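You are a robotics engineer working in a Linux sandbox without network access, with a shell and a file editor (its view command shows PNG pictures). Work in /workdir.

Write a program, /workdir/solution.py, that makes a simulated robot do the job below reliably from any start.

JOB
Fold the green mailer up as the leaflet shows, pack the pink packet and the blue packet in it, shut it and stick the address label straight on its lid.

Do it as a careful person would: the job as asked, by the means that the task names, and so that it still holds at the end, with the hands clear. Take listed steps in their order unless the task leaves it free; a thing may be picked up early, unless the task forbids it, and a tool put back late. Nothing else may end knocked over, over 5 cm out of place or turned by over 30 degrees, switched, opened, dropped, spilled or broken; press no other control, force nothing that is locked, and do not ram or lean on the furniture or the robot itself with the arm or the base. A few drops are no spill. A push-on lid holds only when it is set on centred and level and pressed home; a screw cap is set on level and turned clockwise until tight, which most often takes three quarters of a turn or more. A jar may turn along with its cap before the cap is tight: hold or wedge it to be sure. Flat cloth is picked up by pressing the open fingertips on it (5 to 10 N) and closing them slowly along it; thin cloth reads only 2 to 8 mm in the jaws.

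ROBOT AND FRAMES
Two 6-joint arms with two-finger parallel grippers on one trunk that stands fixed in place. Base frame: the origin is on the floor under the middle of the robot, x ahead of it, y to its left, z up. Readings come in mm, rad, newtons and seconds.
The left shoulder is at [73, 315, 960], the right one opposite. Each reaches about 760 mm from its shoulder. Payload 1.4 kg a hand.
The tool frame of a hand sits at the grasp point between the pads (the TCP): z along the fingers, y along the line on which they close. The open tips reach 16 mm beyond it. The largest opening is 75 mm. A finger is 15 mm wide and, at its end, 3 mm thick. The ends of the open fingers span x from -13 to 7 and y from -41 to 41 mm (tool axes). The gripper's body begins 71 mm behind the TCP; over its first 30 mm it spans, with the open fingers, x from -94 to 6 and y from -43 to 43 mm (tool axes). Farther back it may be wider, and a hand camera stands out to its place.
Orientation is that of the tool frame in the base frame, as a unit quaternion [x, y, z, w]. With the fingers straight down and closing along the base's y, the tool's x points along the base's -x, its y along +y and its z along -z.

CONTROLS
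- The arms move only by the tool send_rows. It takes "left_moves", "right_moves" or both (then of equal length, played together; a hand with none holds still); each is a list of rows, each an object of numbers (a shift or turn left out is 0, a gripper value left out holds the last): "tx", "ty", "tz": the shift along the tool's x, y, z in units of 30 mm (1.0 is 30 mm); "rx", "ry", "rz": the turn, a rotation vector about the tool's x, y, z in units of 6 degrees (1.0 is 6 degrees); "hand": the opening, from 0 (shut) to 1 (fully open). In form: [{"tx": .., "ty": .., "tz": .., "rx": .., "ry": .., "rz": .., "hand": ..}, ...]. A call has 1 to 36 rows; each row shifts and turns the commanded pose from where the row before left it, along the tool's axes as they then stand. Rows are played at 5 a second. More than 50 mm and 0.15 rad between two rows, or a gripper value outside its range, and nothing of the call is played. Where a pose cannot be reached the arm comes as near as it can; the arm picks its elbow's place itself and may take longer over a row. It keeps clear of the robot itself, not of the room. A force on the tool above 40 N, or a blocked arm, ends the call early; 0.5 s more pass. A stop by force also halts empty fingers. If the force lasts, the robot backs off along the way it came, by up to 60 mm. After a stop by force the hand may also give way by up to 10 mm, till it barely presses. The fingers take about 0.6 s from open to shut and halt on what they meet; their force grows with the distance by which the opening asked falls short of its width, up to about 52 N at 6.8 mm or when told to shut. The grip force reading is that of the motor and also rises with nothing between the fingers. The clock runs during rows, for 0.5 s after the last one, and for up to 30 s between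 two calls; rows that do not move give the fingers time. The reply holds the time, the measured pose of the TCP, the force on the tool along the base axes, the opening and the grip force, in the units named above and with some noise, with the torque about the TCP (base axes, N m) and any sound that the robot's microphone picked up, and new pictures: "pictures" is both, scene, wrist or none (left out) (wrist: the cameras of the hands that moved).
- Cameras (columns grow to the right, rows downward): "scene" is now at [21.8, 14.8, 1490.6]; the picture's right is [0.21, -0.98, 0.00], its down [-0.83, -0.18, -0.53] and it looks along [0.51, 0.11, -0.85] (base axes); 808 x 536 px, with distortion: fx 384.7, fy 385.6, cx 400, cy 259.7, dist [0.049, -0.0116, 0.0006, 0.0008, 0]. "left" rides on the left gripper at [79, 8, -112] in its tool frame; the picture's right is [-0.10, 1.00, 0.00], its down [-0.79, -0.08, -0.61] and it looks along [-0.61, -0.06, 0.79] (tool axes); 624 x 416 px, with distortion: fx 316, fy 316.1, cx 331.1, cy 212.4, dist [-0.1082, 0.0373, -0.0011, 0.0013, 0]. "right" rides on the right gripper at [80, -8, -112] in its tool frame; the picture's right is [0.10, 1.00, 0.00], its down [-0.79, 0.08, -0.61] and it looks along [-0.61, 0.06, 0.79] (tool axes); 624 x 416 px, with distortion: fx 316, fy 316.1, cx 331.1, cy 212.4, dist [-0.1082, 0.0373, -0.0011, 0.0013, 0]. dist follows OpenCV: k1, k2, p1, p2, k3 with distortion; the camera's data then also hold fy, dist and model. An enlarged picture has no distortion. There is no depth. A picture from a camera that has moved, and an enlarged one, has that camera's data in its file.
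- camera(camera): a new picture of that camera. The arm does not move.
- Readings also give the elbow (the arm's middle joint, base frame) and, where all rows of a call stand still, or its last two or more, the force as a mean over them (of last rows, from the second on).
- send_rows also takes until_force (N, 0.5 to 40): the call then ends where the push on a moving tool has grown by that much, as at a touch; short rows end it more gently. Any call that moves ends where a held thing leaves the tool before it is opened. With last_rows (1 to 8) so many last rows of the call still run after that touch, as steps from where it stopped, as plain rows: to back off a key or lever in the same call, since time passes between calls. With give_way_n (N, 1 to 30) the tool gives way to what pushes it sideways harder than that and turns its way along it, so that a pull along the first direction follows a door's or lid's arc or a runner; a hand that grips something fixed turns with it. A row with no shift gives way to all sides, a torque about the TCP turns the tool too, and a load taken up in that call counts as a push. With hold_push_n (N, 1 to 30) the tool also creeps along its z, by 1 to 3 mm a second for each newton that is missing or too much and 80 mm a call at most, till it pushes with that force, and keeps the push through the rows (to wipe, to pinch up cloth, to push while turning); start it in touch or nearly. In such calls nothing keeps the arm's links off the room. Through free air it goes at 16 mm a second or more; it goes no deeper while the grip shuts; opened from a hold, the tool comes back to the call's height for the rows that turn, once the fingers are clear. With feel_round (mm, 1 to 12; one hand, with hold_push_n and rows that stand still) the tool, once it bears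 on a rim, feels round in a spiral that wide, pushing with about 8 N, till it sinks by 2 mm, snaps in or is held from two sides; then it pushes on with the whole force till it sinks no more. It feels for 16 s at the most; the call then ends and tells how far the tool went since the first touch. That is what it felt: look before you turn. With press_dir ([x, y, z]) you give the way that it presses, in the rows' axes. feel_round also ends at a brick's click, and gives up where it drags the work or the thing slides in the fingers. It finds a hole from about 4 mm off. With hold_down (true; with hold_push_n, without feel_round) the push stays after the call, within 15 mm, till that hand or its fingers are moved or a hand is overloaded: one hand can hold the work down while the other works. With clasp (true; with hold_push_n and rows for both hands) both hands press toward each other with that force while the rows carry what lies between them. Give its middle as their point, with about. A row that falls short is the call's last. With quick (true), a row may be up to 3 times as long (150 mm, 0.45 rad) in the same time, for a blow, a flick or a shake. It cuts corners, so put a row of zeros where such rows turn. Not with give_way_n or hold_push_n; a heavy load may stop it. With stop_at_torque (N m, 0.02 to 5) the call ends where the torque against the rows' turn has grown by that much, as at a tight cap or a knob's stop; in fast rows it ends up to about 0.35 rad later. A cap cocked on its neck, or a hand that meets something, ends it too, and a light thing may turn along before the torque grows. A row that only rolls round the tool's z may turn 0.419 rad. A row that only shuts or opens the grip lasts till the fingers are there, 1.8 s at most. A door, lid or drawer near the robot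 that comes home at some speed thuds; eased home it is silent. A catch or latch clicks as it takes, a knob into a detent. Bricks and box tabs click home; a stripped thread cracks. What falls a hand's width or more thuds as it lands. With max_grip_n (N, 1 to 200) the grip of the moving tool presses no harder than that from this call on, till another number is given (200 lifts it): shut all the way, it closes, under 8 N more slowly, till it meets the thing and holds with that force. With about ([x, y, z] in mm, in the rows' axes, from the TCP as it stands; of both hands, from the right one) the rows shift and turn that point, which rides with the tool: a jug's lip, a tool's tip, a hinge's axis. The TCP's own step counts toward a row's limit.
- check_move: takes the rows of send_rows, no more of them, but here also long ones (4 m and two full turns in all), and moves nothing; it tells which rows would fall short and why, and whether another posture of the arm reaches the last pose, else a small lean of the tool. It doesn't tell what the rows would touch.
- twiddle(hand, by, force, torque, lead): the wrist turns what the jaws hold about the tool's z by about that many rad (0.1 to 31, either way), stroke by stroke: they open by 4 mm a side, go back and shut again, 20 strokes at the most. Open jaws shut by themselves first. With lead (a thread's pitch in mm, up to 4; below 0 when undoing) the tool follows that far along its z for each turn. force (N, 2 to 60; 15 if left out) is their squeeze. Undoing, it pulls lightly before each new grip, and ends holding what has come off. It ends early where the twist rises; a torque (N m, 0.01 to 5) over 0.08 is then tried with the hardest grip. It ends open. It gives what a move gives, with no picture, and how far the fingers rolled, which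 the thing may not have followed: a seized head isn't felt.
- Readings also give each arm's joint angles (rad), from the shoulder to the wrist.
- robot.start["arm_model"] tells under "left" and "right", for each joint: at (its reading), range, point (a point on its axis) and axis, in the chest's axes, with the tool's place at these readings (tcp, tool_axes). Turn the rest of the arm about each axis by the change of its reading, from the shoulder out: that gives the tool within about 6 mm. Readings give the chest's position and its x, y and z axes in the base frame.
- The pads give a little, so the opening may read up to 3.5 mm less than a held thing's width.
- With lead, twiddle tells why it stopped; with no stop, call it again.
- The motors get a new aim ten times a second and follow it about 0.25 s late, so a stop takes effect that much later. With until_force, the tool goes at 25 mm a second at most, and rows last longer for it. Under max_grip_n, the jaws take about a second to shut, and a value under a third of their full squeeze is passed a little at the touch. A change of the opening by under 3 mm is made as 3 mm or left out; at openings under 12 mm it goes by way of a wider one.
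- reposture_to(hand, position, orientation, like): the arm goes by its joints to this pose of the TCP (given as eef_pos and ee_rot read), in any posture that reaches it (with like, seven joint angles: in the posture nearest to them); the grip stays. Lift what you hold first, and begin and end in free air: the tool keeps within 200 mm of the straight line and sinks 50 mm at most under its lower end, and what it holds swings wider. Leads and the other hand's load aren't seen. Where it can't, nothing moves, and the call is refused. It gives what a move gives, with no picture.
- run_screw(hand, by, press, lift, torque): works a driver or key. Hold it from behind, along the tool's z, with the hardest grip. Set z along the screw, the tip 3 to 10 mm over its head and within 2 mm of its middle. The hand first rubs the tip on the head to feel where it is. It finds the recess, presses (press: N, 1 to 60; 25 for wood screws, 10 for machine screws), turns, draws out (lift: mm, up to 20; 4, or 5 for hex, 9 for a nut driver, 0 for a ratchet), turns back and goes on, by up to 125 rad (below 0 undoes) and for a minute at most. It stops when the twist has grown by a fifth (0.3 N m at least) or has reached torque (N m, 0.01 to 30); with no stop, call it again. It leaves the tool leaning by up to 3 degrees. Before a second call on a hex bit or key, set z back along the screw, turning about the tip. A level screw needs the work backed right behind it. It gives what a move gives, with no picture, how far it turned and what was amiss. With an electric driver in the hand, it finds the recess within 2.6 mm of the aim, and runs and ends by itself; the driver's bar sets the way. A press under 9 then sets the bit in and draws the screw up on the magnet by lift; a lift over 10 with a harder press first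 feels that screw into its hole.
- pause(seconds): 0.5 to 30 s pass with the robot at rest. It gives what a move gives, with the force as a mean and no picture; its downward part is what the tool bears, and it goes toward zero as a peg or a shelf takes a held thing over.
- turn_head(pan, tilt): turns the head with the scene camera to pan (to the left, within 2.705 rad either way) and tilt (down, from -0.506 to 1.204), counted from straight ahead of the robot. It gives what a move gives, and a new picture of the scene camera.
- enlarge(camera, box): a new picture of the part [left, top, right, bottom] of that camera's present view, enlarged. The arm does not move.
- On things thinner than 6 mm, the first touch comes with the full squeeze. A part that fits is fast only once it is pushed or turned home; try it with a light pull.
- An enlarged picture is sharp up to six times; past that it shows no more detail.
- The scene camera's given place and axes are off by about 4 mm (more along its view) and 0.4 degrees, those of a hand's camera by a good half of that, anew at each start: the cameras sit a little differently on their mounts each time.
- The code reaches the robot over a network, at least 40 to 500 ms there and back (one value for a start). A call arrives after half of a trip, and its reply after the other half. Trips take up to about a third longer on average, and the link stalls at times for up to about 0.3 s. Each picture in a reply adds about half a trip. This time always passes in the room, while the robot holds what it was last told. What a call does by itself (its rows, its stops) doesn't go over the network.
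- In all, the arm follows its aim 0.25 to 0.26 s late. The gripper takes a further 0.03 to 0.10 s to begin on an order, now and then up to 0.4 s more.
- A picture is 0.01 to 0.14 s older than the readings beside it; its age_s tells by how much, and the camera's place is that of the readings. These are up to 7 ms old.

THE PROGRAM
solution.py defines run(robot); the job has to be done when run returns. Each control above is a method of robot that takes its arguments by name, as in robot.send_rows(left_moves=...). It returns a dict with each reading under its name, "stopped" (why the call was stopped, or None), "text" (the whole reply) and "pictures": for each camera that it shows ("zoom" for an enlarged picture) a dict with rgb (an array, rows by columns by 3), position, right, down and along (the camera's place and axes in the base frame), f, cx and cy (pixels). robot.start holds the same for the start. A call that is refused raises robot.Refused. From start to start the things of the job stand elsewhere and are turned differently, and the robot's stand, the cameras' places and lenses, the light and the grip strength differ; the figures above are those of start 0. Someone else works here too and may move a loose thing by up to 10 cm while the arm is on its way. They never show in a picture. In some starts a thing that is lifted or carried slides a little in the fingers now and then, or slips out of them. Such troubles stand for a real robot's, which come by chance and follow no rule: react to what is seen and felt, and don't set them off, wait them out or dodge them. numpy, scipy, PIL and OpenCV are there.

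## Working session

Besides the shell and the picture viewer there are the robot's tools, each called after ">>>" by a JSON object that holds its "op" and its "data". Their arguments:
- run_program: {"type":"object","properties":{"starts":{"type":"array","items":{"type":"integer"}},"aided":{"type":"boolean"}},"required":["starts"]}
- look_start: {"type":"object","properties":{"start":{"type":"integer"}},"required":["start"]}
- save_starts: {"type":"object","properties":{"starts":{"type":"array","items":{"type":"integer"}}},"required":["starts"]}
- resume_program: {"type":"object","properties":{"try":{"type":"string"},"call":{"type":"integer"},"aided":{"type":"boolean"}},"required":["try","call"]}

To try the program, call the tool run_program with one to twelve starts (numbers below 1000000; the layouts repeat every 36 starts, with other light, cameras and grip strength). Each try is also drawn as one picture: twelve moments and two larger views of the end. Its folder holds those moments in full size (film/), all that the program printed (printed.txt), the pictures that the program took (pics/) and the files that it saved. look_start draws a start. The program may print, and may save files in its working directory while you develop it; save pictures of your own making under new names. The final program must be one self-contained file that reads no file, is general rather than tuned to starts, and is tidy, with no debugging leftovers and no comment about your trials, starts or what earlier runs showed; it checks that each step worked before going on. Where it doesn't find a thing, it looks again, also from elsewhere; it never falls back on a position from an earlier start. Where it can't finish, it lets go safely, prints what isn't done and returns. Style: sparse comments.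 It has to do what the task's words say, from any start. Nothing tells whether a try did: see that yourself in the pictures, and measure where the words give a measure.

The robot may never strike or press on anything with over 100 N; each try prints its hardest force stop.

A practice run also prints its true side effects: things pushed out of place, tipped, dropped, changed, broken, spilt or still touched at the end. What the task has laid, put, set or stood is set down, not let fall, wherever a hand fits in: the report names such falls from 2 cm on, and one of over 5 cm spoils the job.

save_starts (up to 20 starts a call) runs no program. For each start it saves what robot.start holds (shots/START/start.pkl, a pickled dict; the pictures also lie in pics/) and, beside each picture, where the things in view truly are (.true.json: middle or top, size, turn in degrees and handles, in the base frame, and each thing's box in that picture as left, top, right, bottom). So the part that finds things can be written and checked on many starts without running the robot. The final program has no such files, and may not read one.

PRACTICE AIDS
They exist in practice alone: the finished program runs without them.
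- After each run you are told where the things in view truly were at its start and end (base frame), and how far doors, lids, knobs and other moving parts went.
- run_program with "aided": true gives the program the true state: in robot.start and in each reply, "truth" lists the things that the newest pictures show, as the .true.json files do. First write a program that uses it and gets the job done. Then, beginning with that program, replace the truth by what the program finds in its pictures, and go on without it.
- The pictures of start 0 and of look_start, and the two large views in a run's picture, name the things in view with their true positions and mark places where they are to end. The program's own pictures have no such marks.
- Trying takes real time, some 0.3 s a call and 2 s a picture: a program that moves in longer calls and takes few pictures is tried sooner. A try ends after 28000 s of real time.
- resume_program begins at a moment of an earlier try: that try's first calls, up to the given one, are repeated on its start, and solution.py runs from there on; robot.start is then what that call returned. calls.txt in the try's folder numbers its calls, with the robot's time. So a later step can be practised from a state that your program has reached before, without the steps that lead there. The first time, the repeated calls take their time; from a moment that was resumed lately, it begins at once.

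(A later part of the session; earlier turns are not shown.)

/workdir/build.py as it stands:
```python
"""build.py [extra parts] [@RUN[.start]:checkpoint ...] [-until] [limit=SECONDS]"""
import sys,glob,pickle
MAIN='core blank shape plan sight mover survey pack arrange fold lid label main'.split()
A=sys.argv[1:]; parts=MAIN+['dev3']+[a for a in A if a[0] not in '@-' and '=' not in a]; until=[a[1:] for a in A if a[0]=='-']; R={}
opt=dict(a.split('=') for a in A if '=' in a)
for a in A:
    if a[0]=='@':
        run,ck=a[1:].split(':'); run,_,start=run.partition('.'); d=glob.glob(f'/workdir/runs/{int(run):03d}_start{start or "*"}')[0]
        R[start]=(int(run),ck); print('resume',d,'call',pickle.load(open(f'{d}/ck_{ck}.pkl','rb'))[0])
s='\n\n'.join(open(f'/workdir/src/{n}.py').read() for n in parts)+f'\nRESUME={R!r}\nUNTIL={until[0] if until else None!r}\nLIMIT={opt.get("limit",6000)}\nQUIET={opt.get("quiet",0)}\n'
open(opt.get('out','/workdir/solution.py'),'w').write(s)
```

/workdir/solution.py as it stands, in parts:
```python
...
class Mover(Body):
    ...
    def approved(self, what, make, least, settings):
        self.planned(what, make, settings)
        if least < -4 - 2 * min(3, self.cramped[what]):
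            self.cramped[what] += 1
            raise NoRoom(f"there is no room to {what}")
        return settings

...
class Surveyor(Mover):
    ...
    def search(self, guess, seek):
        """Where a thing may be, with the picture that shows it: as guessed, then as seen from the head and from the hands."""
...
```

```bash
cd /workdir
sed -n 1,119p src/core.py; sed -n 345,352p src/core.py; cat src/shape.py src/plan.py; sed -n 1,88p src/mover.py
```

```text
import math
import re
from collections import Counter, namedtuple
from contextlib import suppress
from functools import cached_property, lru_cache, partial

import cv2
import numpy as np
from scipy.optimize import approx_fprime, least_squares
from scipy.sparse.csgraph import dijkstra
from scipy.spatial import ConvexHull
from scipy.spatial.transform import Rotation

TABLE = 740.0
DOWN = np.diag([-1.0, 1.0, -1.0])
Q_LOW = np.array([-2.58, -1.535, 0.035, -1.535, 0.035, -2.059])
Q_HIGH = np.array([3.01, 2.059, 3.054, 1.535, 3.106, 2.059])
LAG = np.radians([0.17, 0.5, 0.36, 0.23, 0.34, 0.3])
STIFFNESS = np.array([80.0, 80.0, 80.0, 10.0, 10.0, 10.0])
FLEX = np.radians([0.04, 0.04, 0.04, 0.33, 0.35, 0.1])
TIP = np.array([1.0, 0.0, 14.5])
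PALM = np.array([6.0, 0.0, -71.0])
UP = np.array([0.0, 0.0, 1.0])
NONE = np.zeros(3)
WIDEST = 75.0


class Failed(Exception):
    pass


class NoRoom(Failed):
    pass


def sin(degrees):
    return math.sin(math.radians(degrees))


def cos(degrees):
    return math.cos(math.radians(degrees))


def cross(a, b):
    return np.array([a[1] * b[2] - a[2] * b[1], a[2] * b[0] - a[0] * b[2], a[0] * b[1] - a[1] * b[0]])


def unit(v):
    v = np.asarray(v, float)
    return v / np.linalg.norm(v, axis=-1, keepdims=True)


def rot_x(a):
    c, s = math.cos(a), math.sin(a)
    return np.array([[1, 0, 0], [0, c, -s], [0, s, c]])


def rot_y(a):
    c, s = math.cos(a), math.sin(a)
    return np.array([[c, 0, s], [0, 1, 0], [-s, 0, c]])


def rot_z(a):
    c, s = math.cos(a), math.sin(a)
    return np.array([[c, -s, 0], [s, c, 0], [0, 0, 1]])


def rot_exp(v):
    return cv2.Rodrigues(np.asarray(v, float))[0]


def rot_log(R):
    return Rotation.from_matrix(R).as_rotvec()


def frame(R=None, p=(0, 0, 0)):
    T = np.eye(4)
    if R is not None:
        T[:3, :3] = R
    T[:3, 3] = p
    return T


def inverse(T):
    return frame(T[:3, :3].T, -T[:3, :3].T @ T[:3, 3])


def apply(T, p):
    return np.asarray(p, float) @ T[:3, :3].T + T[:3, 3]


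def nudge(x, about=(0, 0, 0)):
    R = rot_exp(x[3:6])
    return frame(R, x[:3] + np.asarray(about) - R @ about)


def shifted(T, d):
    return frame(T[:3, :3], T[:3, 3] + d)


def blend(A, B, s):
    R = A[:3, :3] @ rot_exp(s * rot_log(A[:3, :3].T @ B[:3, :3]))
    return frame(R, A[:3, 3] + s * (B[:3, 3] - A[:3, 3]))


def gap(A, B):
    c = (np.trace(A[:3, :3].T @ B[:3, :3]) - 1) / 2
    return np.linalg.norm(B[:3, 3] - A[:3, 3]), math.acos(min(1.0, max(-1.0, c)))


def heading(T):
    return math.degrees(math.atan2(T[1, 0], T[0, 0]))


def attitude(yaw=0.0, pitch=0.0, roll=0.0):
    """Fingers down at zero; pitch swings them along the heading, roll to its left (degrees)."""
    return rot_z(math.radians(yaw)) @ rot_y(-math.radians(pitch)) @ rot_x(math.radians(roll)) @ DOWN




def aimed(point, z, x, at=TIP):
    """Pose with the fingers along z, the camera side toward x and the tool point `at` on point."""
    z = unit(z)
    x = unit(np.asarray(x, float) - np.dot(x, z) * z)
    R = np.column_stack([x, cross(z, x), z])
    return frame(R, np.asarray(point, float) - R @ at)
def block(x, y, z):
    return np.array([[a, b, c] for a in x for b in y for c in z], float)


def strung(p, q, pitch):
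    return np.linspace(p, q, int(np.linalg.norm(np.subtract(q, p)) / pitch) + 2)


def thinned(points, pitch):
    return points[np.sort(np.unique((points / pitch).round(), axis=0, return_index=True)[1])]


class Shape:
    """Convex solids, known by their faces and by points along their edges."""

    def __init__(self, *solids, pitch=22.0):
        self.solids = solids
        hulls = [ConvexHull(corners) for corners in solids]
        faces = [np.unique(hull.equations.round(4), axis=0) for hull in hulls]
        self.faces = np.concatenate(faces)
        self.ends = np.cumsum([0] + [len(f) for f in faces])
        edges = [strung(*hull.points[[s[i], s[i - 1]]], pitch) for hull in hulls for s in hull.simplices for i in range(3)]
        self.points = np.concatenate([*solids, thinned(np.concatenate(edges), pitch)])

    def distances(self, points):
        """Each solid's distance from the nearest of the points."""
        heights = self.faces[:, :3] @ points.T + self.faces[:, 3:]
        return np.array([heights[a:b].max(0).min() for a, b in zip(self.ends, self.ends[1:])])


FINGER = np.r_[block((-5, 6.5), (0, 2.5), [14.5]), block((-89, 24), (0, 30), [-50]), block((-89, 10), (0, 30), [-70])]
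HAND_BODY = [block((-94, 8), (-43, 43), (-101, -71)), block((-76, -12), (-32, 32), (-200, -100)),
             block((62, 102), (-26, 26), (-135, -100)), block((-10, 70), (-8, 8), (-140, -125))]
TRUNK = Shape(block((-100, 150), (-425, 425), (0, 855)), block((-100, 100), (-350, 350), (855, 1010)), pitch=2000)
DEPTH = 620
WALLS = [block((3, 400), (-2000, 400), (-700, 1500)), block((-1500, 400), (3, 400), (-700, 1500))]
PACKET = block((-41, 41), (-25, 25), (-9, 9))
LABEL = block((-50, 50), (-46, 46), (-0.5, 0))
SOLIDS = {"pink": PACKET, "blue": PACKET, "label": block((-50, 50), (-48, 46), (-40, 8)), "feeder": block((-64, 64), (-22, 100), (-110, 0))}


@lru_cache(None)
def hand_shape(opening):
    finger = FINGER + [0, opening / 2, 0]
    return Shape(finger, finger * [1, -1, 1], *HAND_BODY)


def panel_points(outline, pitch=7.0):
    outline = np.array(outline, np.float32)
    (u0, v0), (u1, v1) = outline.min(0), outline.max(0)
    inner = [(u, v) for u in np.arange(u0, u1, 3 * pitch) for v in np.arange(v0, v1, 3 * pitch)
             if cv2.pointPolygonTest(outline, (float(u), float(v)), False) > 0]
    rim = np.concatenate([strung(p, q, pitch)[1:] for p, q in zip(outline, np.roll(outline, 1, 0))])
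    points = np.r_[rim, np.reshape(inner, (-1, 2))]
    return np.c_[points, np.full(len(points), CARD / 2)]


PANEL_POINTS = {name: panel_points(panel[3]) for name, panel in PANELS.items()}


@lru_cache(256)
def card_points(angles, without=()):
    return np.concatenate([apply(T, PANEL_POINTS[name]) for name, T in folded(dict(angles)).items() if name not in without])
# A hand's part in a step: it exerts force at its point `at` and may touch the panels `on` or the card within `near` of it.
# It is kept on course along the first `free` of its axes and follows the card along the others.
Touch = namedtuple("Touch", "pose opening force at on axes free near", defaults=(0.0, NONE, TIP, (), np.eye(3), 0, 0))
Stage = namedtuple("Stage", "hands place angles")
RANDOM = np.random.default_rng(0)


def turn(axis, degrees):
    return rot_exp(math.radians(degrees) * unit(axis))


def tipped(point, axis, degrees):
    return nudge(np.r_[NONE, math.radians(degrees) * unit(axis)], np.array(point, float))


def leaning(right, back, spin, side=1):
    """Fingers down in the mailer's axes, the wrist leaning right and back, the camera spun from the front to the right."""
    down = np.array([[0.0, -1, 0], [-1, 0, 0], [0, 0, -1]])
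    return rot_y(math.radians(side * right)) @ rot_x(-math.radians(back)) @ rot_z(math.radians(side * spin)) @ down


def posed(R, point, at=TIP):
    return frame(R, np.asarray(point, float) - R @ at)


def backed(touch, shift, **changes):
    return touch._replace(**{"pose": shifted(touch.pose, shift), "force": NONE, "free": 0, **changes})


def carried(touch, move):
    return touch._replace(pose=move @ touch.pose, force=move[:3, :3] @ touch.force, axes=touch.axes @ move[:3, :3].T)


def limbs(arm, q):
    """The hand's pose and points along the arm."""
    T, joints = arm.links(q + arm.offset)
    _, elbow, wrist, knuckle = apply(arm.base, joints)
    return arm.base @ T, np.array([knuckle, wrist, 0.75 * wrist + 0.25 * elbow, (wrist + elbow) / 2, elbow])


def apart(one, two):
    spare = [np.linalg.norm(one[2][:, None] - two[2], axis=2).min() - 145]
    for (shape, T, _), (other, U, limb) in ((one, two), (two, one)):
        spare += [shape.distances(apply(inverse(T) @ U, other.points)).min() - 15, shape.distances(apply(inverse(T), limb)).min() - 70]
    return min(spare)


def margins(stage, room):
    """Spare distances (mm) from joint limits, the table, the room, the card and the other hand."""
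    angles = tuple(stage.angles.items())
    card = apply(stage.place, card_points(angles))
    out = {"card room": room.distances(card[::2])[len(TRUNK.solids):].min() + 8, "card table": card[:, 2].min() - TABLE + 20}
    real, sent = [], []
    for arm, touch in stage.hands.items():
        q, shape, back = arm.solve(touch.pose), hand_shape(4 * round(touch.opening / 4)), inverse(touch.pose)
        reached, limb = limbs(arm, q)
        points = apply(touch.pose, shape.points)
        pressed = q + arm.lean(q, touch.force, touch.at) if touch.force.any() else q
        slack = 100 * min(arm.slack(q), arm.slack(pressed))
        stretch = min(arm.stretch(q), arm.stretch(pressed) + 3) - (gap(reached, touch.pose)[0] if arm.stretch(q) < 0.7 else 0)
        command, joints = arm.links(pressed)
        near = shape.distances(apply(back, card))
        if touch.on or touch.near:
            others = apply(back @ stage.place, card_points(angles, touch.on))
            near[:2] = shape.distances(others[((others - touch.at) ** 2).sum(1) > touch.near ** 2])[:2]
        out[arm.name + " joints"] = min(2 * slack, slack * math.sin(q[4]), 100 * math.sin(q[4]) - 17, stretch - 6)
        out[arm.name + " trunk"] = min(TRUNK.distances(apply(command, shape.points)).min() - 17, TRUNK.distances(joints[2:]).min() - 62)
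        out[arm.name + " table"] = points[shape.points[:, 2] < -45, 2].min() - TABLE - 8
        motor = limb[1] + 28 * np.array([math.sin(q[0]), arm.side * math.cos(q[0]), 0])
        out[arm.name + " room"] = min(room.distances(points).min(), room.distances(np.r_[limb, [motor]]).min() - 55)
        out[arm.name + " fingers"] = 2 * near[:2].min()
        out[arm.name + " card"] = min(near[2:].min(), np.linalg.norm(card[::6, None] - limb, axis=2).min() - 45)
        real.append((shape, touch.pose, limb))
        sent.append(real[-1] if pressed is q else (shape, *limbs(arm, pressed)))
    if len(real) == 2:
        out["hands"] = apart(*real)
        out["commands"] = apart(*sent) + 5 if any(t.force.any() for t in stage.hands.values()) else out["hands"] + 5
    return out


def choose(make, room, ranges, others=(), wanted=15.0, tries=4):
    """The settings, each given as (liked, low, high), that leave the most room in the stages that make(*settings) gives."""
    liked, low, high = np.array(ranges, float).T
    span = high - low

    def spare(x):
        return np.array([m for stage in make(*(low + (x - 1) * span)) for m in margins(stage, room).values()])

    def misfit(x):
        lack = np.maximum(wanted - spare(x), 0)
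        return np.r_[lack * np.sqrt(1 + np.minimum(lack, 2 * wanted) / 4), 12 * (x - 1 - (liked - low) / span)]

    starts = [1 + (np.array(guess) - low) / span for guess in (liked, *others)]
    best = None
    for i in range(len(starts) + tries - 1):
        x = starts[i] if i < len(starts) else min(1 + RANDOM.random((15, len(span))), key=lambda x: (misfit(x) ** 2).sum())
        fit = least_squares(misfit, np.clip(x, 1.001, 1.999), bounds=(1, 2), diff_step=0.004, max_nfev=20, ftol=0.02, xtol=0.003)
        if best is None or fit.cost < best.cost:
            best, least = fit, spare(fit.x).min()
        if least > wanted / 2:
            break
    return low + (best.x - 1) * span, least
class Mover(Body):
    """Moves the hands among the things on the table."""

    def __init__(self, robot):
        super().__init__(robot)
        self.place, self.angles, self.table, self.room = np.eye(4), dict.fromkeys(PANELS, 0.0), None, None
        self.loose, self.others, self.cramped = {}, [], Counter()

    def furnish(self, *without):
        loose = [apply(T, SOLIDS[name]) for name, T in self.loose.items() if name not in without]
        self.room = Shape(*TRUNK.solids, *(apply(self.table, wall) for wall in WALLS), *loose, *self.others, pitch=2000)

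    def on_table(self, points):
        """How far the points lie behind the table's front edge."""
        return apply(inverse(self.table), points)[..., 0] + DEPTH

    def hand(self, side):
        return self.right if side > 0 else self.left

    def stage(self, hands, angles=None, place=None):
        return Stage(hands, self.place if place is None else place, {**self.angles, **(angles or {})})

    def best(self, make, ranges, others=(), ways=((),)):
        """The room that the best of the ways leaves, and that way (a tuple of first arguments for make) with its settings."""
        found = []
        for way in ways:
            settings, least = choose(partial(make, *way), self.room, ranges, others)
            found.append((least, [*way, *settings]))
            if least > 6:
                break
        return max(found, key=lambda f: f[0], default=(-math.inf, []))

    def approved(self, what, make, least, settings):
        self.planned(what, make, settings)
        if least < -4 - 2 * min(3, self.cramped[what]):
            self.cramped[what] += 1
            raise NoRoom(f"there is no room to {what}")
        return settings

    def plan(self, what, make, *choices, **more):
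        return self.approved(what, make, *self.best(make, *choices, **more))

    def resting(self, arm):
        wall = 300 - apply(inverse(self.table), [290, 300, TABLE])[1]
        return Touch(posed(attitude(-15 * arm.side, 20), [290, min(420 * arm.side, wall - 125), 1040]))

    def rest(self, *arms):
        for arm in arms or self.arms:
            if gap(arm.goal, self.resting(arm).pose)[0] > 15:
                self.travel(arm, self.resting(arm))
                self.noted("rest", arm)
                self.relax(arm)

    def route(self, arm, touch, wanted):
        """Joint positions by which the arm gets to the pose, as clear of everything as may be."""
        other = self.hand(arm.side)
        opening = max(touch.opening, arm.grip * WIDEST)

        def spare(q):
            hands = {arm: Touch(arm.true_pose(q), opening), other: Touch(other.goal, other.grip * WIDEST)}
            found = margins(self.stage(hands), self.room)
            return np.array([found["hands"]] + [found[f"{arm.name} {name}"] for name in ("trunk", "table", "room", "fingers", "card")])

        def lack(q):
            T = arm.true_pose(q)
            needed = np.min([least - 2 + 0.2 * gap(T, end)[0] for least, end in zip(given, ends)], axis=0)
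            return np.maximum(np.minimum(needed, wanted) - spare(q), 0) @ [1, 0.5, 1, 2, 0.5, 1]

        ends = [arm.goal, touch.pose]
        poses = [shifted(T, d) for T in ends for k in (50, 120, 200) for d in (k * UP, -k * T[:3, 2], k * unit([-0.3, arm.side, 1]))]
        poses += [shifted(blend(*ends, 0.5), [x, y * arm.side, z]) for x, y, z in ((0, 0, 120), (0, 120, 80), (-80, 60, 160))]
        nodes = [arm.aim, arm.solve(touch.pose)] + [q for q in map(arm.solve, poses + [self.resting(arm).pose]) if arm.at_ease(q, 0.03)]
        given = [spare(q) for q in nodes[:2]]
        cost = np.linalg.norm((np.array(nodes)[:, None] - nodes) * [2, 2, 2, 1, 1, 1], axis=2) + 0.05
        tried = set()
        while True:
            before, way = dijkstra(cost, indices=0, return_predecessors=True)[1], [1]
            while way[0]:
                way.insert(0, before[way[0]])
            new = [leg for leg in zip(way, way[1:]) if leg not in tried]
            if not new:
                self.noted("route", arm, sum(cost[leg] for leg in zip(way, way[1:])), way)
                return [nodes[i] for i in way]
            for i, j in new:
                along = np.linspace(nodes[i], nodes[j], int(cost[i, j] / 0.09) + 3)
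                cost[i, j] = cost[j, i] = cost[i, j] + (max(map(lack, along)) / 5) ** 2
                tried |= {(i, j), (j, i)}
```

```bash
cd /workdir && cat > final.py <<'E'
"""final.py [out]: the program without the development hooks"""
import re,sys,ast,collections
MAIN='core blank shape plan sight mover survey pack arrange fold lid label main'.split()
s=open('/workdir/src/head.txt').read()+'\n\n'.join(open(f'/workdir/src/{n}.py').read().rstrip('\n')+'\n' for n in MAIN)
s=re.sub(r'(?m)^ *self\.(snap|trace|planned|noted)\(.*\n|^ *self\.seen = view\n','',s)
s=s.replace('def approved(self, what, make, ','def approved(self, what, ').replace('self.approved(what, make, ','self.approved(what, ')
assert not re.search(r'snap|noted|self\.seen|self\.trace|planned\(',s)
tree=ast.parse(s); used=collections.Counter(); made=[]
for n in ast.walk(tree):
    if isinstance(n,ast.Name): used.update([n.id]) if isinstance(n.ctx,ast.Load) else made.append(n.id)
    elif isinstance(n,ast.Attribute): used.update([n.attr]) if isinstance(n.ctx,ast.Load) else made.append(n.attr)
    elif isinstance(n,(ast.FunctionDef,ast.ClassDef)): made.append(n.name)
    elif isinstance(n,ast.alias): made.append(n.asname or n.name)
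print('unused',sorted({m for m in made if not used[m]}))
for f in ast.walk(tree):
    if isinstance(f,(ast.FunctionDef,ast.Lambda)):
        loads={n.id for n in ast.walk(f) if isinstance(n,ast.Name) and isinstance(n.ctx,ast.Load)}
        idle=[a for a in [a.arg for a in f.args.args]+[n.id for n in ast.walk(f) if isinstance(n,ast.Name) and isinstance(n.ctx,ast.Store)] if a not in loads and a!='_']
        if idle: print('idle',getattr(f,'name','lambda'),f.lineno,idle)
L=s.split('\n'); print(len(L),'lines',len(s),'chars; over 120:',sum(len(l)>120 for l in L),'over 140:',sum(len(l)>140 for l in L),'max',max(map(len,L)))
open(sys.argv[1] if sys.argv[1:] else '/workdir/solution.py','w').write(s)
E
cat > src/head.txt <<'E'
"""Folds the green mailer, packs both packets in it, shuts it and sticks the address label on its lid.

Lengths are in mm and forces in N; joint angles are in rad, creases and leans in degrees.
The mailer's axes start at the middle of its base: u runs to its right and v toward its lid.
Each step is planned on a model of the card, and after it the model is fitted to a new picture.
"""
E
python3 final.py tmp/final.py; python3 build.py limit=6800 quiet=1; ls tmp/STOP
```

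```text
unused ['_', 'run']
idle slack 207 ['self']
idle resync 261 ['self']
idle rows 271 ['self']
idle parted 287 ['self']
idle sweep 327 ['self']
idle patches 638 ['count']
idle clear_way 1427 ['corner']
idle touches 1308 ['side']
idle twist 1318 ['taken', 'laid']
2279 lines 117880 chars; over 120: 135 over 140: 26 max 167
ls: cannot access 'tmp/STOP': No such file or directory
```

>>> {"op": "run_program", "data": {"starts": [73,74,77,78,81,82,241,98,99,101,102,104], "aided": true}}

```text
start 73: the program ran to its end; ended at 1530 s after 694 calls; force stops 0; side effects: none; picture: runs/096_start73/film.png
truly, at the start (base frame, mm): green mailer middle [377.0, -92.0, 741.0], turned -89.0 degrees; pink packet middle [364.0, 213.0, 749.0], turned -16.0 degrees; green mailer inside top [381.0, -92.0, 743.0], turned -89.0 degrees; blue packet middle [454.0, 333.0, 749.0], turned 12.0 degrees; address label middle [414.0, -404.0, 815.0], turned -73.0 degrees; green mailer right front ear middle [290.0, -205.0, 741.0], turned to -0.0 degrees (shut 90.0, open 0.0); green mailer front wall middle [286.0, -94.0, 741.0], turned to 0.0 degrees (shut 90.0, open 0.0); green mailer right outer wall middle [380.0, -212.0, 741.0], turned to -0.0 degrees (shut 90.0, open 0.0); green mailer right wall top middle [380.0, -247.0, 741.0], turned to 0.0 degrees (shut 90.0, open 0.0); green mailer left inner wall middle [372.0, 97.0, 741.0], turned to 0.0 degrees (shut 90.0, open 0.0); green mailer left wall top middle [373.0, 63.0, 741.0], turned to 0.0 degrees (shut 90.0, open 0.0); green mailer right inner wall middle [381.0, -281.0, 741.0], turned to 0.0 degrees (shut 90.0, open 0.0); green mailer left front ear middle [285.0, 17.0, 741.0], turned to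 -0.0 degrees (shut 90.0, open 0.0); green mailer left outer wall middle [374.0, 28.0, 741.0], turned to -0.0 degrees (shut 90.0, open 0.0); green mailer right back ear middle [468.0, -201.0, 741.0], turned to 0.0 degrees (shut 90.0, open 0.0); green mailer back wall middle [467.0, -90.0, 741.0], turned to -0.0 degrees (shut 90.0, open 0.0)
truly, at the end (base frame, mm): green mailer middle [377.0, -194.0, 741.0], turned -82.0 degrees; blue packet middle [373.0, -169.0, 752.0], turned 6.0 degrees; address label middle [377.0, -208.0, 804.0], turned -81.0 degrees; green mailer right wall top middle [388.0, -278.0, 804.0], turned to 90.9 degrees (shut 90.0, open 0.0); label feeder middle [449.0, -393.0, 777.0], turned -73.0 degrees; green mailer right outer wall middle [389.0, -282.0, 773.0], turned to 89.6 degrees (shut 90.0, open 0.0); green mailer right lid wing middle [388.0, -268.0, 779.0], turned to 95.1 degrees (shut 90.0, open 0.0); green mailer right inner wall middle [388.0, -275.0, 773.0], turned to 88.4 degrees (shut 90.0, open 0.0); green mailer lid middle [377.0, -194.0, 802.0], turned to 91.4 degrees (shut 90.0, open 0.0); green mailer front wall middle [318.0, -202.0, 773.0], turned to 89.4 degrees (shut 90.0, open 0.0); teal swab middle [428.0, -567.0, 755.0], turned -6.0 degrees; green mailer tuck flap middle [321.0, -202.0, 772.0], turned to 88.2 degrees (shut 90.0, open 0.0); teal swab middle [425.0, -592.0, 755.0], turned -6.0 degrees; oil stained swab middle [422.0, -617.0, 755.0], turned -6.0 degrees; teal swab middle [419.0, -642.0, 755.0], turned -6.0 degrees; green mailer back wall middle [435.0, -186.0, 773.0], turned to 90.9 degrees (shut 90.0, open 0.0)
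truly, parts that move: green mailer right front ear turns from 90 (shut) to 0 (open) degrees: -0 at the start, -68.3 to 142.4 on the way, 89.5 at the end; green mailer front wall turns from 90 (shut) to 0 (open) degrees: 0 at the start, 0 to 157.9 on the way, 89.4 at the end; green mailer right outer wall turns from 90 (shut) to 0 (open) degrees: -0 at the start, -0 to 90.4 on the way, 89.6 at the end; green mailer right wall top turns from 90 (shut) to 0 (open) degrees: 0 at the start, 0 to 96 on the way, 90.9 at the end; green mailer left inner wall turns from 90 (shut) to 0 (open) degrees: 0 at the start, -0.6 to 105.9 on the way, 89.1 at the end; green mailer left wall top turns from 90 (shut) to 0 (open) degrees: 0 at the start, -0.8 to 98.4 on the way, 90.3 at the end; green mailer right inner wall turns from 90 (shut) to 0 (open) degrees: 0 at the start, 0 to 106.4 on the way, 88.4 at the end; green mailer left front ear turns from 90 (shut) to 0 (open) degrees: -0 at the start, -68.3 to 143.3 on the way, 89.5 at the end

start 74: the program ran to its end; ended at 1505 s after 761 calls; force stops 0; side effects: none; picture: runs/096_start74/film.png
truly, at the start (base frame, mm): green mailer middle [411.0, -113.0, 741.0], turned -120.0 degrees; pink packet middle [587.0, 105.0, 749.0], turned 84.0 degrees; green mailer inside top [415.0, -115.0, 743.0], turned -120.0 degrees; blue packet middle [511.0, 258.0, 749.0], turned 47.0 degrees; address label middle [604.0, -450.0, 815.0], turned -104.0 degrees; green mailer right outer wall middle [351.0, -217.0, 741.0], turned to -0.0 degrees (shut 90.0, open 0.0); green mailer right wall top middle [333.0, -247.0, 741.0], turned to 0.0 degrees (shut 90.0, open 0.0); green mailer right front ear middle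 [278.0, -164.0, 741.0], turned to -0.0 degrees (shut 90.0, open 0.0); green mailer right inner wall middle [316.0, -276.0, 741.0], turned to 0.0 degrees (shut 90.0, open 0.0); green mailer right back ear middle [432.0, -254.0, 741.0], turned to 0.0 degrees (shut 90.0, open 0.0); green mailer front wall middle [334.0, -67.0, 741.0], turned to 0.0 degrees (shut 90.0, open 0.0); green mailer back wall middle [490.0, -159.0, 741.0], turned to -0.0 degrees (shut 90.0, open 0.0); green mailer left front ear middle [391.0, 28.0, 741.0], turned to -0.0 degrees (shut 90.0, open 0.0); green mailer right lid wing middle [516.0, -291.0, 741.0], turned to 0.0 degrees (shut 90.0, open 0.0); green mailer lid middle [566.0, -204.0, 741.0], turned to -0.0 degrees (shut 90.0, open 0.0); green mailer left outer wall middle [472.0, -9.0, 741.0], turned to -0.0 degrees (shut 90.0, open 0.0)
truly, at the end (base frame, mm): green mailer middle [437.0, -9.0, 741.0], turned -77.0 degrees; blue packet middle [435.0, 15.0, 752.0], turned 11.0 degrees; address label middle [438.0, -23.0, 804.0], turned -78.0 degrees; green mailer left wall top middle [419.0, 74.0, 805.0], turned to 89.9 degrees (shut 90.0, open 0.0); green mailer left front ear middle [386.0, 66.0, 772.0], turned to 89.5 degrees (shut 90.0, open 0.0); green mailer left outer wall middle [418.0, 77.0, 773.0], turned to 89.6 degrees (shut 90.0, open 0.0); green mailer left inner wall middle [419.0, 70.0, 774.0], turned to 89.4 degrees (shut 90.0, open 0.0); green mailer left lid wing middle [422.0, 61.0, 779.0], turned to 103.2 degrees (shut 90.0, open 0.0); teal swab middle [496.0, -660.0, 755.0], turned -4.0 degrees; green mailer lid middle [438.0, -9.0, 802.0], turned to 91.3 degrees (shut 90.0, open 0.0); green mailer right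 wall top middle [456.0, -93.0, 805.0], turned to 90.4 degrees (shut 90.0, open 0.0)
truly, parts that move: green mailer right outer wall turns from 90 (shut) to 0 (open) degrees: -0 at the start, -0 to 90.4 on the way, 89.6 at the end; green mailer right wall top turns from 90 (shut) to 0 (open) degrees: 0 at the start, 0 to 98.8 on the way, 90.4 at the end; green mailer right front ear turns from 90 (shut) to 0 (open) degrees: -0 at the start, -67.7 to 142.5 on the way, 89.5 at the end; green mailer right inner wall turns from 90 (shut) to 0 (open) degrees: 0 at the start, 0 to 109.3 on the way, 88.9 at the end; green mailer right back ear turns from 90 (shut) to 0 (open) degrees: 0 at the start, -51 to 138.4 on the way, 89.5 at the end; green mailer front wall turns from 90 (shut) to 0 (open) degrees: 0 at the start, 0 to 157.8 on the way, 89.4 at the end; green mailer back wall turns from 90 (shut) to 0 (open) degrees: -0 at the start, -0 to 162.1 on the way, 91 at the end; green mailer left front ear turns from 90 (shut) to 0 (open) degrees: -0 at the start, -67.7 to 142.6 on the way, 89.5 at the end

start 77: the program ran to its end; ended at 1851 s after 846 calls; force stops 0; side effects: none; picture: runs/096_start77/film.png
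truly, at the start (base frame, mm): green mailer middle [364.0, -8.0, 742.0], turned -2.0 degrees; pink packet middle [286.0, 386.0, 749.0], turned 111.0 degrees; green mailer inside top [364.0, -4.0, 743.0], turned -2.0 degrees; blue packet middle [451.0, 397.0, 749.0], turned -107.0 degrees; address label middle [395.0, -253.0, 815.0], turned -109.0 degrees; green mailer left lid wing middle [269.0, 175.0, 742.0], turned to -0.0 degrees (shut 90.0, open 0.0); green mailer left front ear middle [250.0, -94.0, 742.0], turned to -0.0 degrees (shut 90.0, open 0.0); green mailer left outer wall middle [244.0, -5.0, 742.0], turned to -0.0 degrees (shut 90.0, open 0.0); green mailer lid middle [369.0, 171.0, 742.0], turned to 0.0 degrees (shut 90.0, open 0.0); green mailer left wall top middle [209.0, -4.0, 742.0], turned to -0.0 degrees (shut 90.0, open 0.0); green mailer left back ear middle [255.0, 84.0, 742.0], turned to -0.0 degrees (shut 90.0, open 0.0); green mailer front wall middle [361.0, -99.0, 742.0], turned to -0.0 degrees (shut 90.0, open 0.0); green mailer tuck flap middle [372.0, 256.0, 742.0], turned to 0.0 degrees (shut 90.0, open 0.0); green mailer left inner wall middle [175.0, -3.0, 741.0], turned to -0.0 degrees (shut 90.0, open 0.0); green mailer back wall middle [366.0, 82.0, 742.0], turned to -0.1 degrees (shut 90.0, open 0.0); green mailer right lid wing middle [469.0, 169.0, 742.0], turned to -0.0 degrees (shut 90.0, open 0.0)
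truly, at the end (base frame, mm): green mailer middle [394.0, -19.0, 741.0], turned -73.0 degrees; blue packet middle [394.0, 11.0, 752.0], turned -166.0 degrees; address label middle [398.0, -41.0, 804.0], turned -73.0 degrees; teal swab middle [451.0, -461.0, 755.0], turned 2.0 degrees; label feeder middle [430.0, -265.0, 777.0], turned -109.0 degrees; teal swab middle [452.0, -486.0, 755.0], turned 2.0 degrees; oil stained swab middle [453.0, -511.0, 755.0], turned 2.0 degrees; teal swab middle [454.0, -536.0, 755.0], turned 2.0 degrees; swab rest middle [454.0, -536.0, 747.0], turned -88.0 degrees; teal swab middle [456.0, -561.0, 755.0], turned 2.0 degrees; teal swab middle [457.0, -586.0, 755.0], turned 2.0 degrees; teal swab middle [458.0, -611.0, 755.0], turned 2.0 degrees; mailer leaflet middle [642.0, 405.0, 873.0], turned -86.0 degrees; green mailer right wall top middle [418.0, -100.0, 804.0], turned to 90.7 degrees (shut 90.0, open 0.0); green mailer left wall top middle [369.0, 63.0, 805.0], turned to 90.3 degrees (shut 90.0, open 0.0); green mailer right outer wall middle [419.0, -103.0, 773.0], turned to 89.6 degrees (shut 90.0, open 0.0)
truly, parts that move: green mailer left lid wing turns from 90 (shut) to 0 (open) degrees: -0 at the start, -0.4 to 172 on the way, 103.2 at the end; green mailer left front ear turns from 90 (shut) to 0 (open) degrees: -0 at the start, -71.8 to 143.6 on the way, 89.5 at the end; green mailer left outer wall turns from 90 (shut) to 0 (open) degrees: -0 at the start, -0.1 to 90.4 on the way, 89.6 at the end; green mailer lid turns from 90 (shut) to 0 (open) degrees: 0 at the start, -49.5 to 91.3 on the way, 91.2 at the end; green mailer left wall top turns from 90 (shut) to 0 (open) degrees: -0 at the start, -0.1 to 98.1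 on the way, 90.3 at the end; green mailer left back ear turns from 90 (shut) to 0 (open) degrees: -0 at the start, -76 to 140.9 on the way, 89.5 at the end; green mailer front wall turns from 90 (shut) to 0 (open) degrees: -0 at the start, -0 to 159 on the way, 89.3 at the end; green mailer tuck flap turns from 90 (shut) to 0 (open) degrees: 0 at the start, 0 to 115.2 on the way, 88.4 at the end

start 78: the program ran to its end; ended at 1565 s after 765 calls; force stops 0; side effects: none; picture: runs/096_start78/film.png
truly, at the start (base frame, mm): green mailer middle [439.0, 66.0, 742.0], turned -87.0 degrees; pink packet middle [293.0, 384.0, 749.0], turned 34.0 degrees; green mailer inside top [443.0, 66.0, 743.0], turned -87.0 degrees; blue packet middle [441.0, 268.0, 752.0], turned -117.0 degrees; address label middle [540.0, -277.0, 815.0], turned -57.0 degrees; green mailer left front ear middle [345.0, 173.0, 742.0], turned to -0.0 degrees (shut 90.0, open 0.0); green mailer right front ear middle [356.0, -49.0, 742.0], turned to -0.0 degrees (shut 90.0, open 0.0); green mailer left wall top middle [432.0, 221.0, 742.0], turned to -0.1 degrees (shut 90.0, open 0.0); green mailer left outer wall middle [434.0, 186.0, 742.0], turned to 0.1 degrees (shut 90.0, open 0.0); green mailer left inner wall middle [431.0, 255.0, 742.0], turned to -0.1 degrees (shut 90.0, open 0.0); green mailer right wall top middle [447.0, -89.0, 742.0], turned to -0.0 degrees (shut 90.0, open 0.0); green mailer right inner wall middle [448.0, -123.0, 742.0], turned to 0.0 degrees (shut 90.0, open 0.0); green mailer right outer wall middle [445.0, -54.0, 742.0], turned to 0.0 degrees (shut 90.0, open 0.0); green mailer front wall middle [349.0, 62.0, 742.0], turned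 to -0.0 degrees (shut 90.0, open 0.0); green mailer left back ear middle [523.0, 181.0, 741.0], turned to -0.0 degrees (shut 90.0, open 0.0); green mailer right back ear middle [534.0, -41.0, 741.0], turned to 0.0 degrees (shut 90.0, open 0.0)
truly, at the end (base frame, mm): green mailer middle [381.0, -179.0, 741.0], turned -78.0 degrees; blue packet middle [375.0, -156.0, 752.0], turned -170.0 degrees; address label middle [386.0, -197.0, 804.0], turned -78.0 degrees; green mailer right wall top middle [399.0, -262.0, 804.0], turned to 91.3 degrees (shut 90.0, open 0.0); teal swab middle [426.0, -437.0, 755.0], turned 2.0 degrees; teal swab middle [427.0, -462.0, 755.0], turned 2.0 degrees; oil stained swab middle [427.0, -487.0, 755.0], turned 2.0 degrees; green mailer right outer wall middle [400.0, -266.0, 773.0], turned to 89.6 degrees (shut 90.0, open 0.0); green mailer right lid wing middle [398.0, -253.0, 779.0], turned to 93.3 degrees (shut 90.0, open 0.0); green mailer right inner wall middle [399.0, -259.0, 773.0], turned to 88.1 degrees (shut 90.0, open 0.0); teal swab middle [428.0, -512.0, 755.0], turned 2.0 degrees; teal swab middle [429.0, -537.0, 755.0], turned 2.0 degrees; swab rest middle [428.0, -512.0, 747.0], turned -88.0 degrees; green mailer lid middle [382.0, -179.0, 802.0], turned to 91.4 degrees (shut 90.0, open 0.0); teal swab middle [430.0, -562.0, 755.0], turned 2.0 degrees; green mailer front wall middle [323.0, -192.0, 773.0], turned to 89.4 degrees (shut 90.0, open 0.0)
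truly, parts that move: green mailer left front ear turns from 90 (shut) to 0 (open) degrees: -0 at the start, -74.3 to 144.8 on the way, 89.5 at the end; green mailer right front ear turns from 90 (shut) to 0 (open) degrees: -0 at the start, -74.3 to 143.3 on the way, 89.5 at the end; green mailer left wall top turns from 90 (shut) to 0 (open) degrees: -0.1 at the start, -0.1 to 98.6 on the way, 90.6 at the end; green mailer left outer wall turns from 90 (shut) to 0 (open) degrees: 0.1 at the start, 0 to 90.4 on the way, 89.6 at the end; green mailer left inner wall turns from 90 (shut) to 0 (open) degrees: -0.1 at the start, -0.1 to 106.9 on the way, 88.8 at the end; green mailer right wall top turns from 90 (shut) to 0 (open) degrees: -0 at the start, -0 to 99.7 on the way, 91.3 at the end; green mailer right inner wall turns from 90 (shut) to 0 (open) degrees: 0 at the start, 0 to 105.9 on the way, 88.1 at the end; green mailer right outer wall turns from 90 (shut) to 0 (open) degrees: 0 at the start, 0 to 90.4 on the way, 89.6 at the end

start 81: the program ran to its end; ended at 1555 s after 783 calls; force stops 0; side effects: none; picture: runs/096_start81/film.png
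truly, at the start (base frame, mm): green mailer middle [321.0, -78.0, 741.0], turned -73.0 degrees; pink packet middle [318.0, 300.0, 749.0], turned -88.0 degrees; green mailer inside top [325.0, -77.0, 743.0], turned -73.0 degrees; blue packet middle [428.0, 393.0, 749.0], turned -37.0 degrees; address label middle [453.0, -270.0, 815.0], turned -115.0 degrees; green mailer left inner wall middle [266.0, 103.0, 741.0], turned to 0.0 degrees (shut 90.0, open 0.0); green mailer front wall middle [235.0, -104.0, 741.0], turned to 0.0 degrees (shut 90.0, open 0.0); green mailer left front ear middle [203.0, 2.0, 741.0], turned to -0.0 degrees (shut 90.0, open 0.0); green mailer left wall top middle [276.0, 70.0, 741.0], turned to 0.0 degrees (shut 90.0, open 0.0); green mailer left outer wall middle [286.0, 37.0, 741.0], turned to -0.0 degrees (shut 90.0, open 0.0); green mailer left back ear middle [374.0, 55.0, 741.0], turned to 0.0 degrees (shut 90.0, open 0.0); green mailer back wall middle [408.0, -51.0, 741.0], turned to -0.0 degrees (shut 90.0, open 0.0); green mailer right front ear middle [268.0, -210.0, 741.0], turned to -0.0 degrees (shut 90.0, open 0.0); green mailer right outer wall middle [356.0, -193.0, 741.0], turned to -0.0 degrees (shut 90.0, open 0.0); green mailer left lid wing middle [464.0, 71.0, 741.0], turned to 0.0 degrees (shut 90.0, open 0.0); green mailer right wall top middle [366.0, -226.0, 741.0], turned to 0.0 degrees (shut 90.0, open 0.0)
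truly, at the end (base frame, mm): green mailer middle [381.0, -30.0, 741.0], turned -79.0 degrees; green mailer inside top [385.0, -29.0, 743.0], turned -79.0 degrees; blue packet middle [377.0, -4.0, 752.0], turned 10.0 degrees; address label middle [389.0, -47.0, 804.0], turned -80.0 degrees; teal swab middle [339.0, -533.0, 755.0], turned -6.0 degrees; teal swab middle [337.0, -558.0, 755.0], turned -6.0 degrees; swab rest middle [331.0, -608.0, 747.0], turned -96.0 degrees; label feeder middle [486.0, -286.0, 777.0], turned -115.0 degrees; green mailer right wall top middle [398.0, -113.0, 804.0], turned to 90.7 degrees (shut 90.0, open 0.0); green mailer right outer wall middle [399.0, -117.0, 773.0], turned to 89.6 degrees (shut 90.0, open 0.0); green mailer right inner wall middle [397.0, -110.0, 773.0], turned to 88.6 degrees (shut 90.0, open 0.0); green mailer right lid wing middle [397.0, -103.0, 779.0], turned to 94.0 degrees (shut 90.0, open 0.0)
truly, parts that move: green mailer left inner wall turns from 90 (shut) to 0 (open) degrees: 0 at the start, 0 to 107.9 on the way, 88.4 at the end; green mailer front wall turns from 90 (shut) to 0 (open) degrees: 0 at the start, 0 to 157.6 on the way, 89.4 at the end; green mailer left front ear turns from 90 (shut) to 0 (open) degrees: -0 at the start, -67.2 to 143.4 on the way, 89.5 at the end; green mailer left wall top turns from 90 (shut) to 0 (open) degrees: 0 at the start, -0.1 to 99.1 on the way, 91 at the end; green mailer left outer wall turns from 90 (shut) to 0 (open) degrees: -0 at the start, -0 to 90.4 on the way, 89.6 at the end; green mailer left back ear turns from 90 (shut) to 0 (open) degrees: 0 at the start, -76.1 to 142.2 on the way, 89.5 at the end; green mailer back wall turns from 90 (shut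) to 0 (open) degrees: -0 at the start, -0 to 161.7 on the way, 91 at the end; green mailer right front ear turns from 90 (shut) to 0 (open) degrees: -0 at the start, -67.2 to 145.7 on the way, 89.5 at the end

start 82: the program ran to its end; ended at 1703 s after 832 calls; force stops 0; side effects: none; picture: runs/096_start82/film.png
truly, at the start (base frame, mm): green mailer middle [396.0, -167.0, 742.0], turned 30.0 degrees; pink packet middle [372.0, 278.0, 749.0], turned -53.0 degrees; green mailer inside top [394.0, -164.0, 743.0], turned 30.0 degrees; blue packet middle [493.0, 213.0, 749.0], turned -2.0 degrees; address label middle [415.0, -412.0, 815.0], turned -71.0 degrees; green mailer tuck flap middle [265.0, 62.0, 741.0], turned to 0.0 degrees (shut 90.0, open 0.0); green mailer lid middle [307.0, -12.0, 742.0], turned to -0.0 degrees (shut 90.0, open 0.0); green mailer right lid wing middle [394.0, 39.0, 742.0], turned to -0.0 degrees (shut 90.0, open 0.0); green mailer left lid wing middle [220.0, -61.0, 742.0], turned to -0.0 degrees (shut 90.0, open 0.0); green mailer back wall middle [351.0, -89.0, 742.0], turned to -0.0 degrees (shut 90.0, open 0.0); green mailer left back ear middle [256.0, -145.0, 742.0], turned to -0.0 degrees (shut 90.0, open 0.0); green mailer right back ear middle [448.0, -35.0, 742.0], turned to -0.0 degrees (shut 90.0, open 0.0); green mailer left outer wall middle [292.0, -227.0, 742.0], turned to -0.0 degrees (shut 90.0, open 0.0); green mailer left wall top middle [262.0, -244.0, 742.0], turned to -0.0 degrees (shut 90.0, open 0.0); green mailer left inner wall middle [232.0, -261.0, 742.0], turned to -0.0 degrees (shut 90.0, open 0.0); green mailer left front ear middle [344.0, -300.0, 742.0], turned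 to -0.0 degrees (shut 90.0, open 0.0)
truly, at the end (base frame, mm): green mailer middle [367.0, -192.0, 741.0], turned -82.0 degrees; blue packet middle [364.0, -165.0, 752.0], turned 7.0 degrees; address label middle [370.0, -209.0, 804.0], turned -82.0 degrees; green mailer right wall top middle [380.0, -276.0, 805.0], turned to 89.6 degrees (shut 90.0, open 0.0); label feeder middle [450.0, -400.0, 777.0], turned -71.0 degrees; green mailer right outer wall middle [380.0, -280.0, 773.0], turned to 89.6 degrees (shut 90.0, open 0.0); green mailer right lid wing middle [379.0, -266.0, 779.0], turned to 95.0 degrees (shut 90.0, open 0.0); green mailer right inner wall middle [379.0, -272.0, 774.0], turned to 89.7 degrees (shut 90.0, open 0.0); teal swab middle [424.0, -524.0, 755.0], turned -3.0 degrees; green mailer lid middle [368.0, -192.0, 802.0], turned to 91.3 degrees (shut 90.0, open 0.0); teal swab middle [423.0, -549.0, 755.0], turned -3.0 degrees; green mailer front wall middle [308.0, -201.0, 773.0], turned to 89.4 degrees (shut 90.0, open 0.0); green mailer tuck flap middle [311.0, -200.0, 772.0], turned to 88.2 degrees (shut 90.0, open 0.0); oil stained swab middle [421.0, -573.0, 755.0], turned -3.0 degrees; teal swab middle [420.0, -598.0, 755.0], turned -3.0 degrees; swab rest middle [420.0, -598.0, 747.0], turned -93.0 degrees
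truly, parts that move: green mailer tuck flap turns from 90 (shut) to 0 (open) degrees: 0 at the start, 0 to 115.2 on the way, 88.2 at the end; green mailer lid turns from 90 (shut) to 0 (open) degrees: -0 at the start, -54.9 to 91.3 on the way, 91.3 at the end; green mailer right lid wing turns from 90 (shut) to 0 (open) degrees: -0 at the start, -0 to 172 on the way, 95 at the end; green mailer left lid wing turns from 90 (shut) to 0 (open) degrees: -0 at the start, -0.8 to 172 on the way, 103.2 at the end; green mailer back wall turns from 90 (shut) to 0 (open) degrees: -0 at the start, -0 to 162 on the way, 91 at the end; green mailer left back ear turns from 90 (shut) to 0 (open) degrees: -0 at the start, -77.1 to 138.3 on the way, 89.5 at the end; green mailer right back ear turns from 90 (shut) to 0 (open) degrees: -0 at the start, -44 to 143.3 on the way, 89.5 at the end; green mailer left outer wall turns from 90 (shut) to 0 (open) degrees: -0 at the start, -0 to 90.4 on the way, 89.6 at the end

start 241: the program ran to its end; ended at 1462 s after 737 calls; force stops 1, the hardest at 40 N; side effects: none; picture: runs/096_start241/film.png
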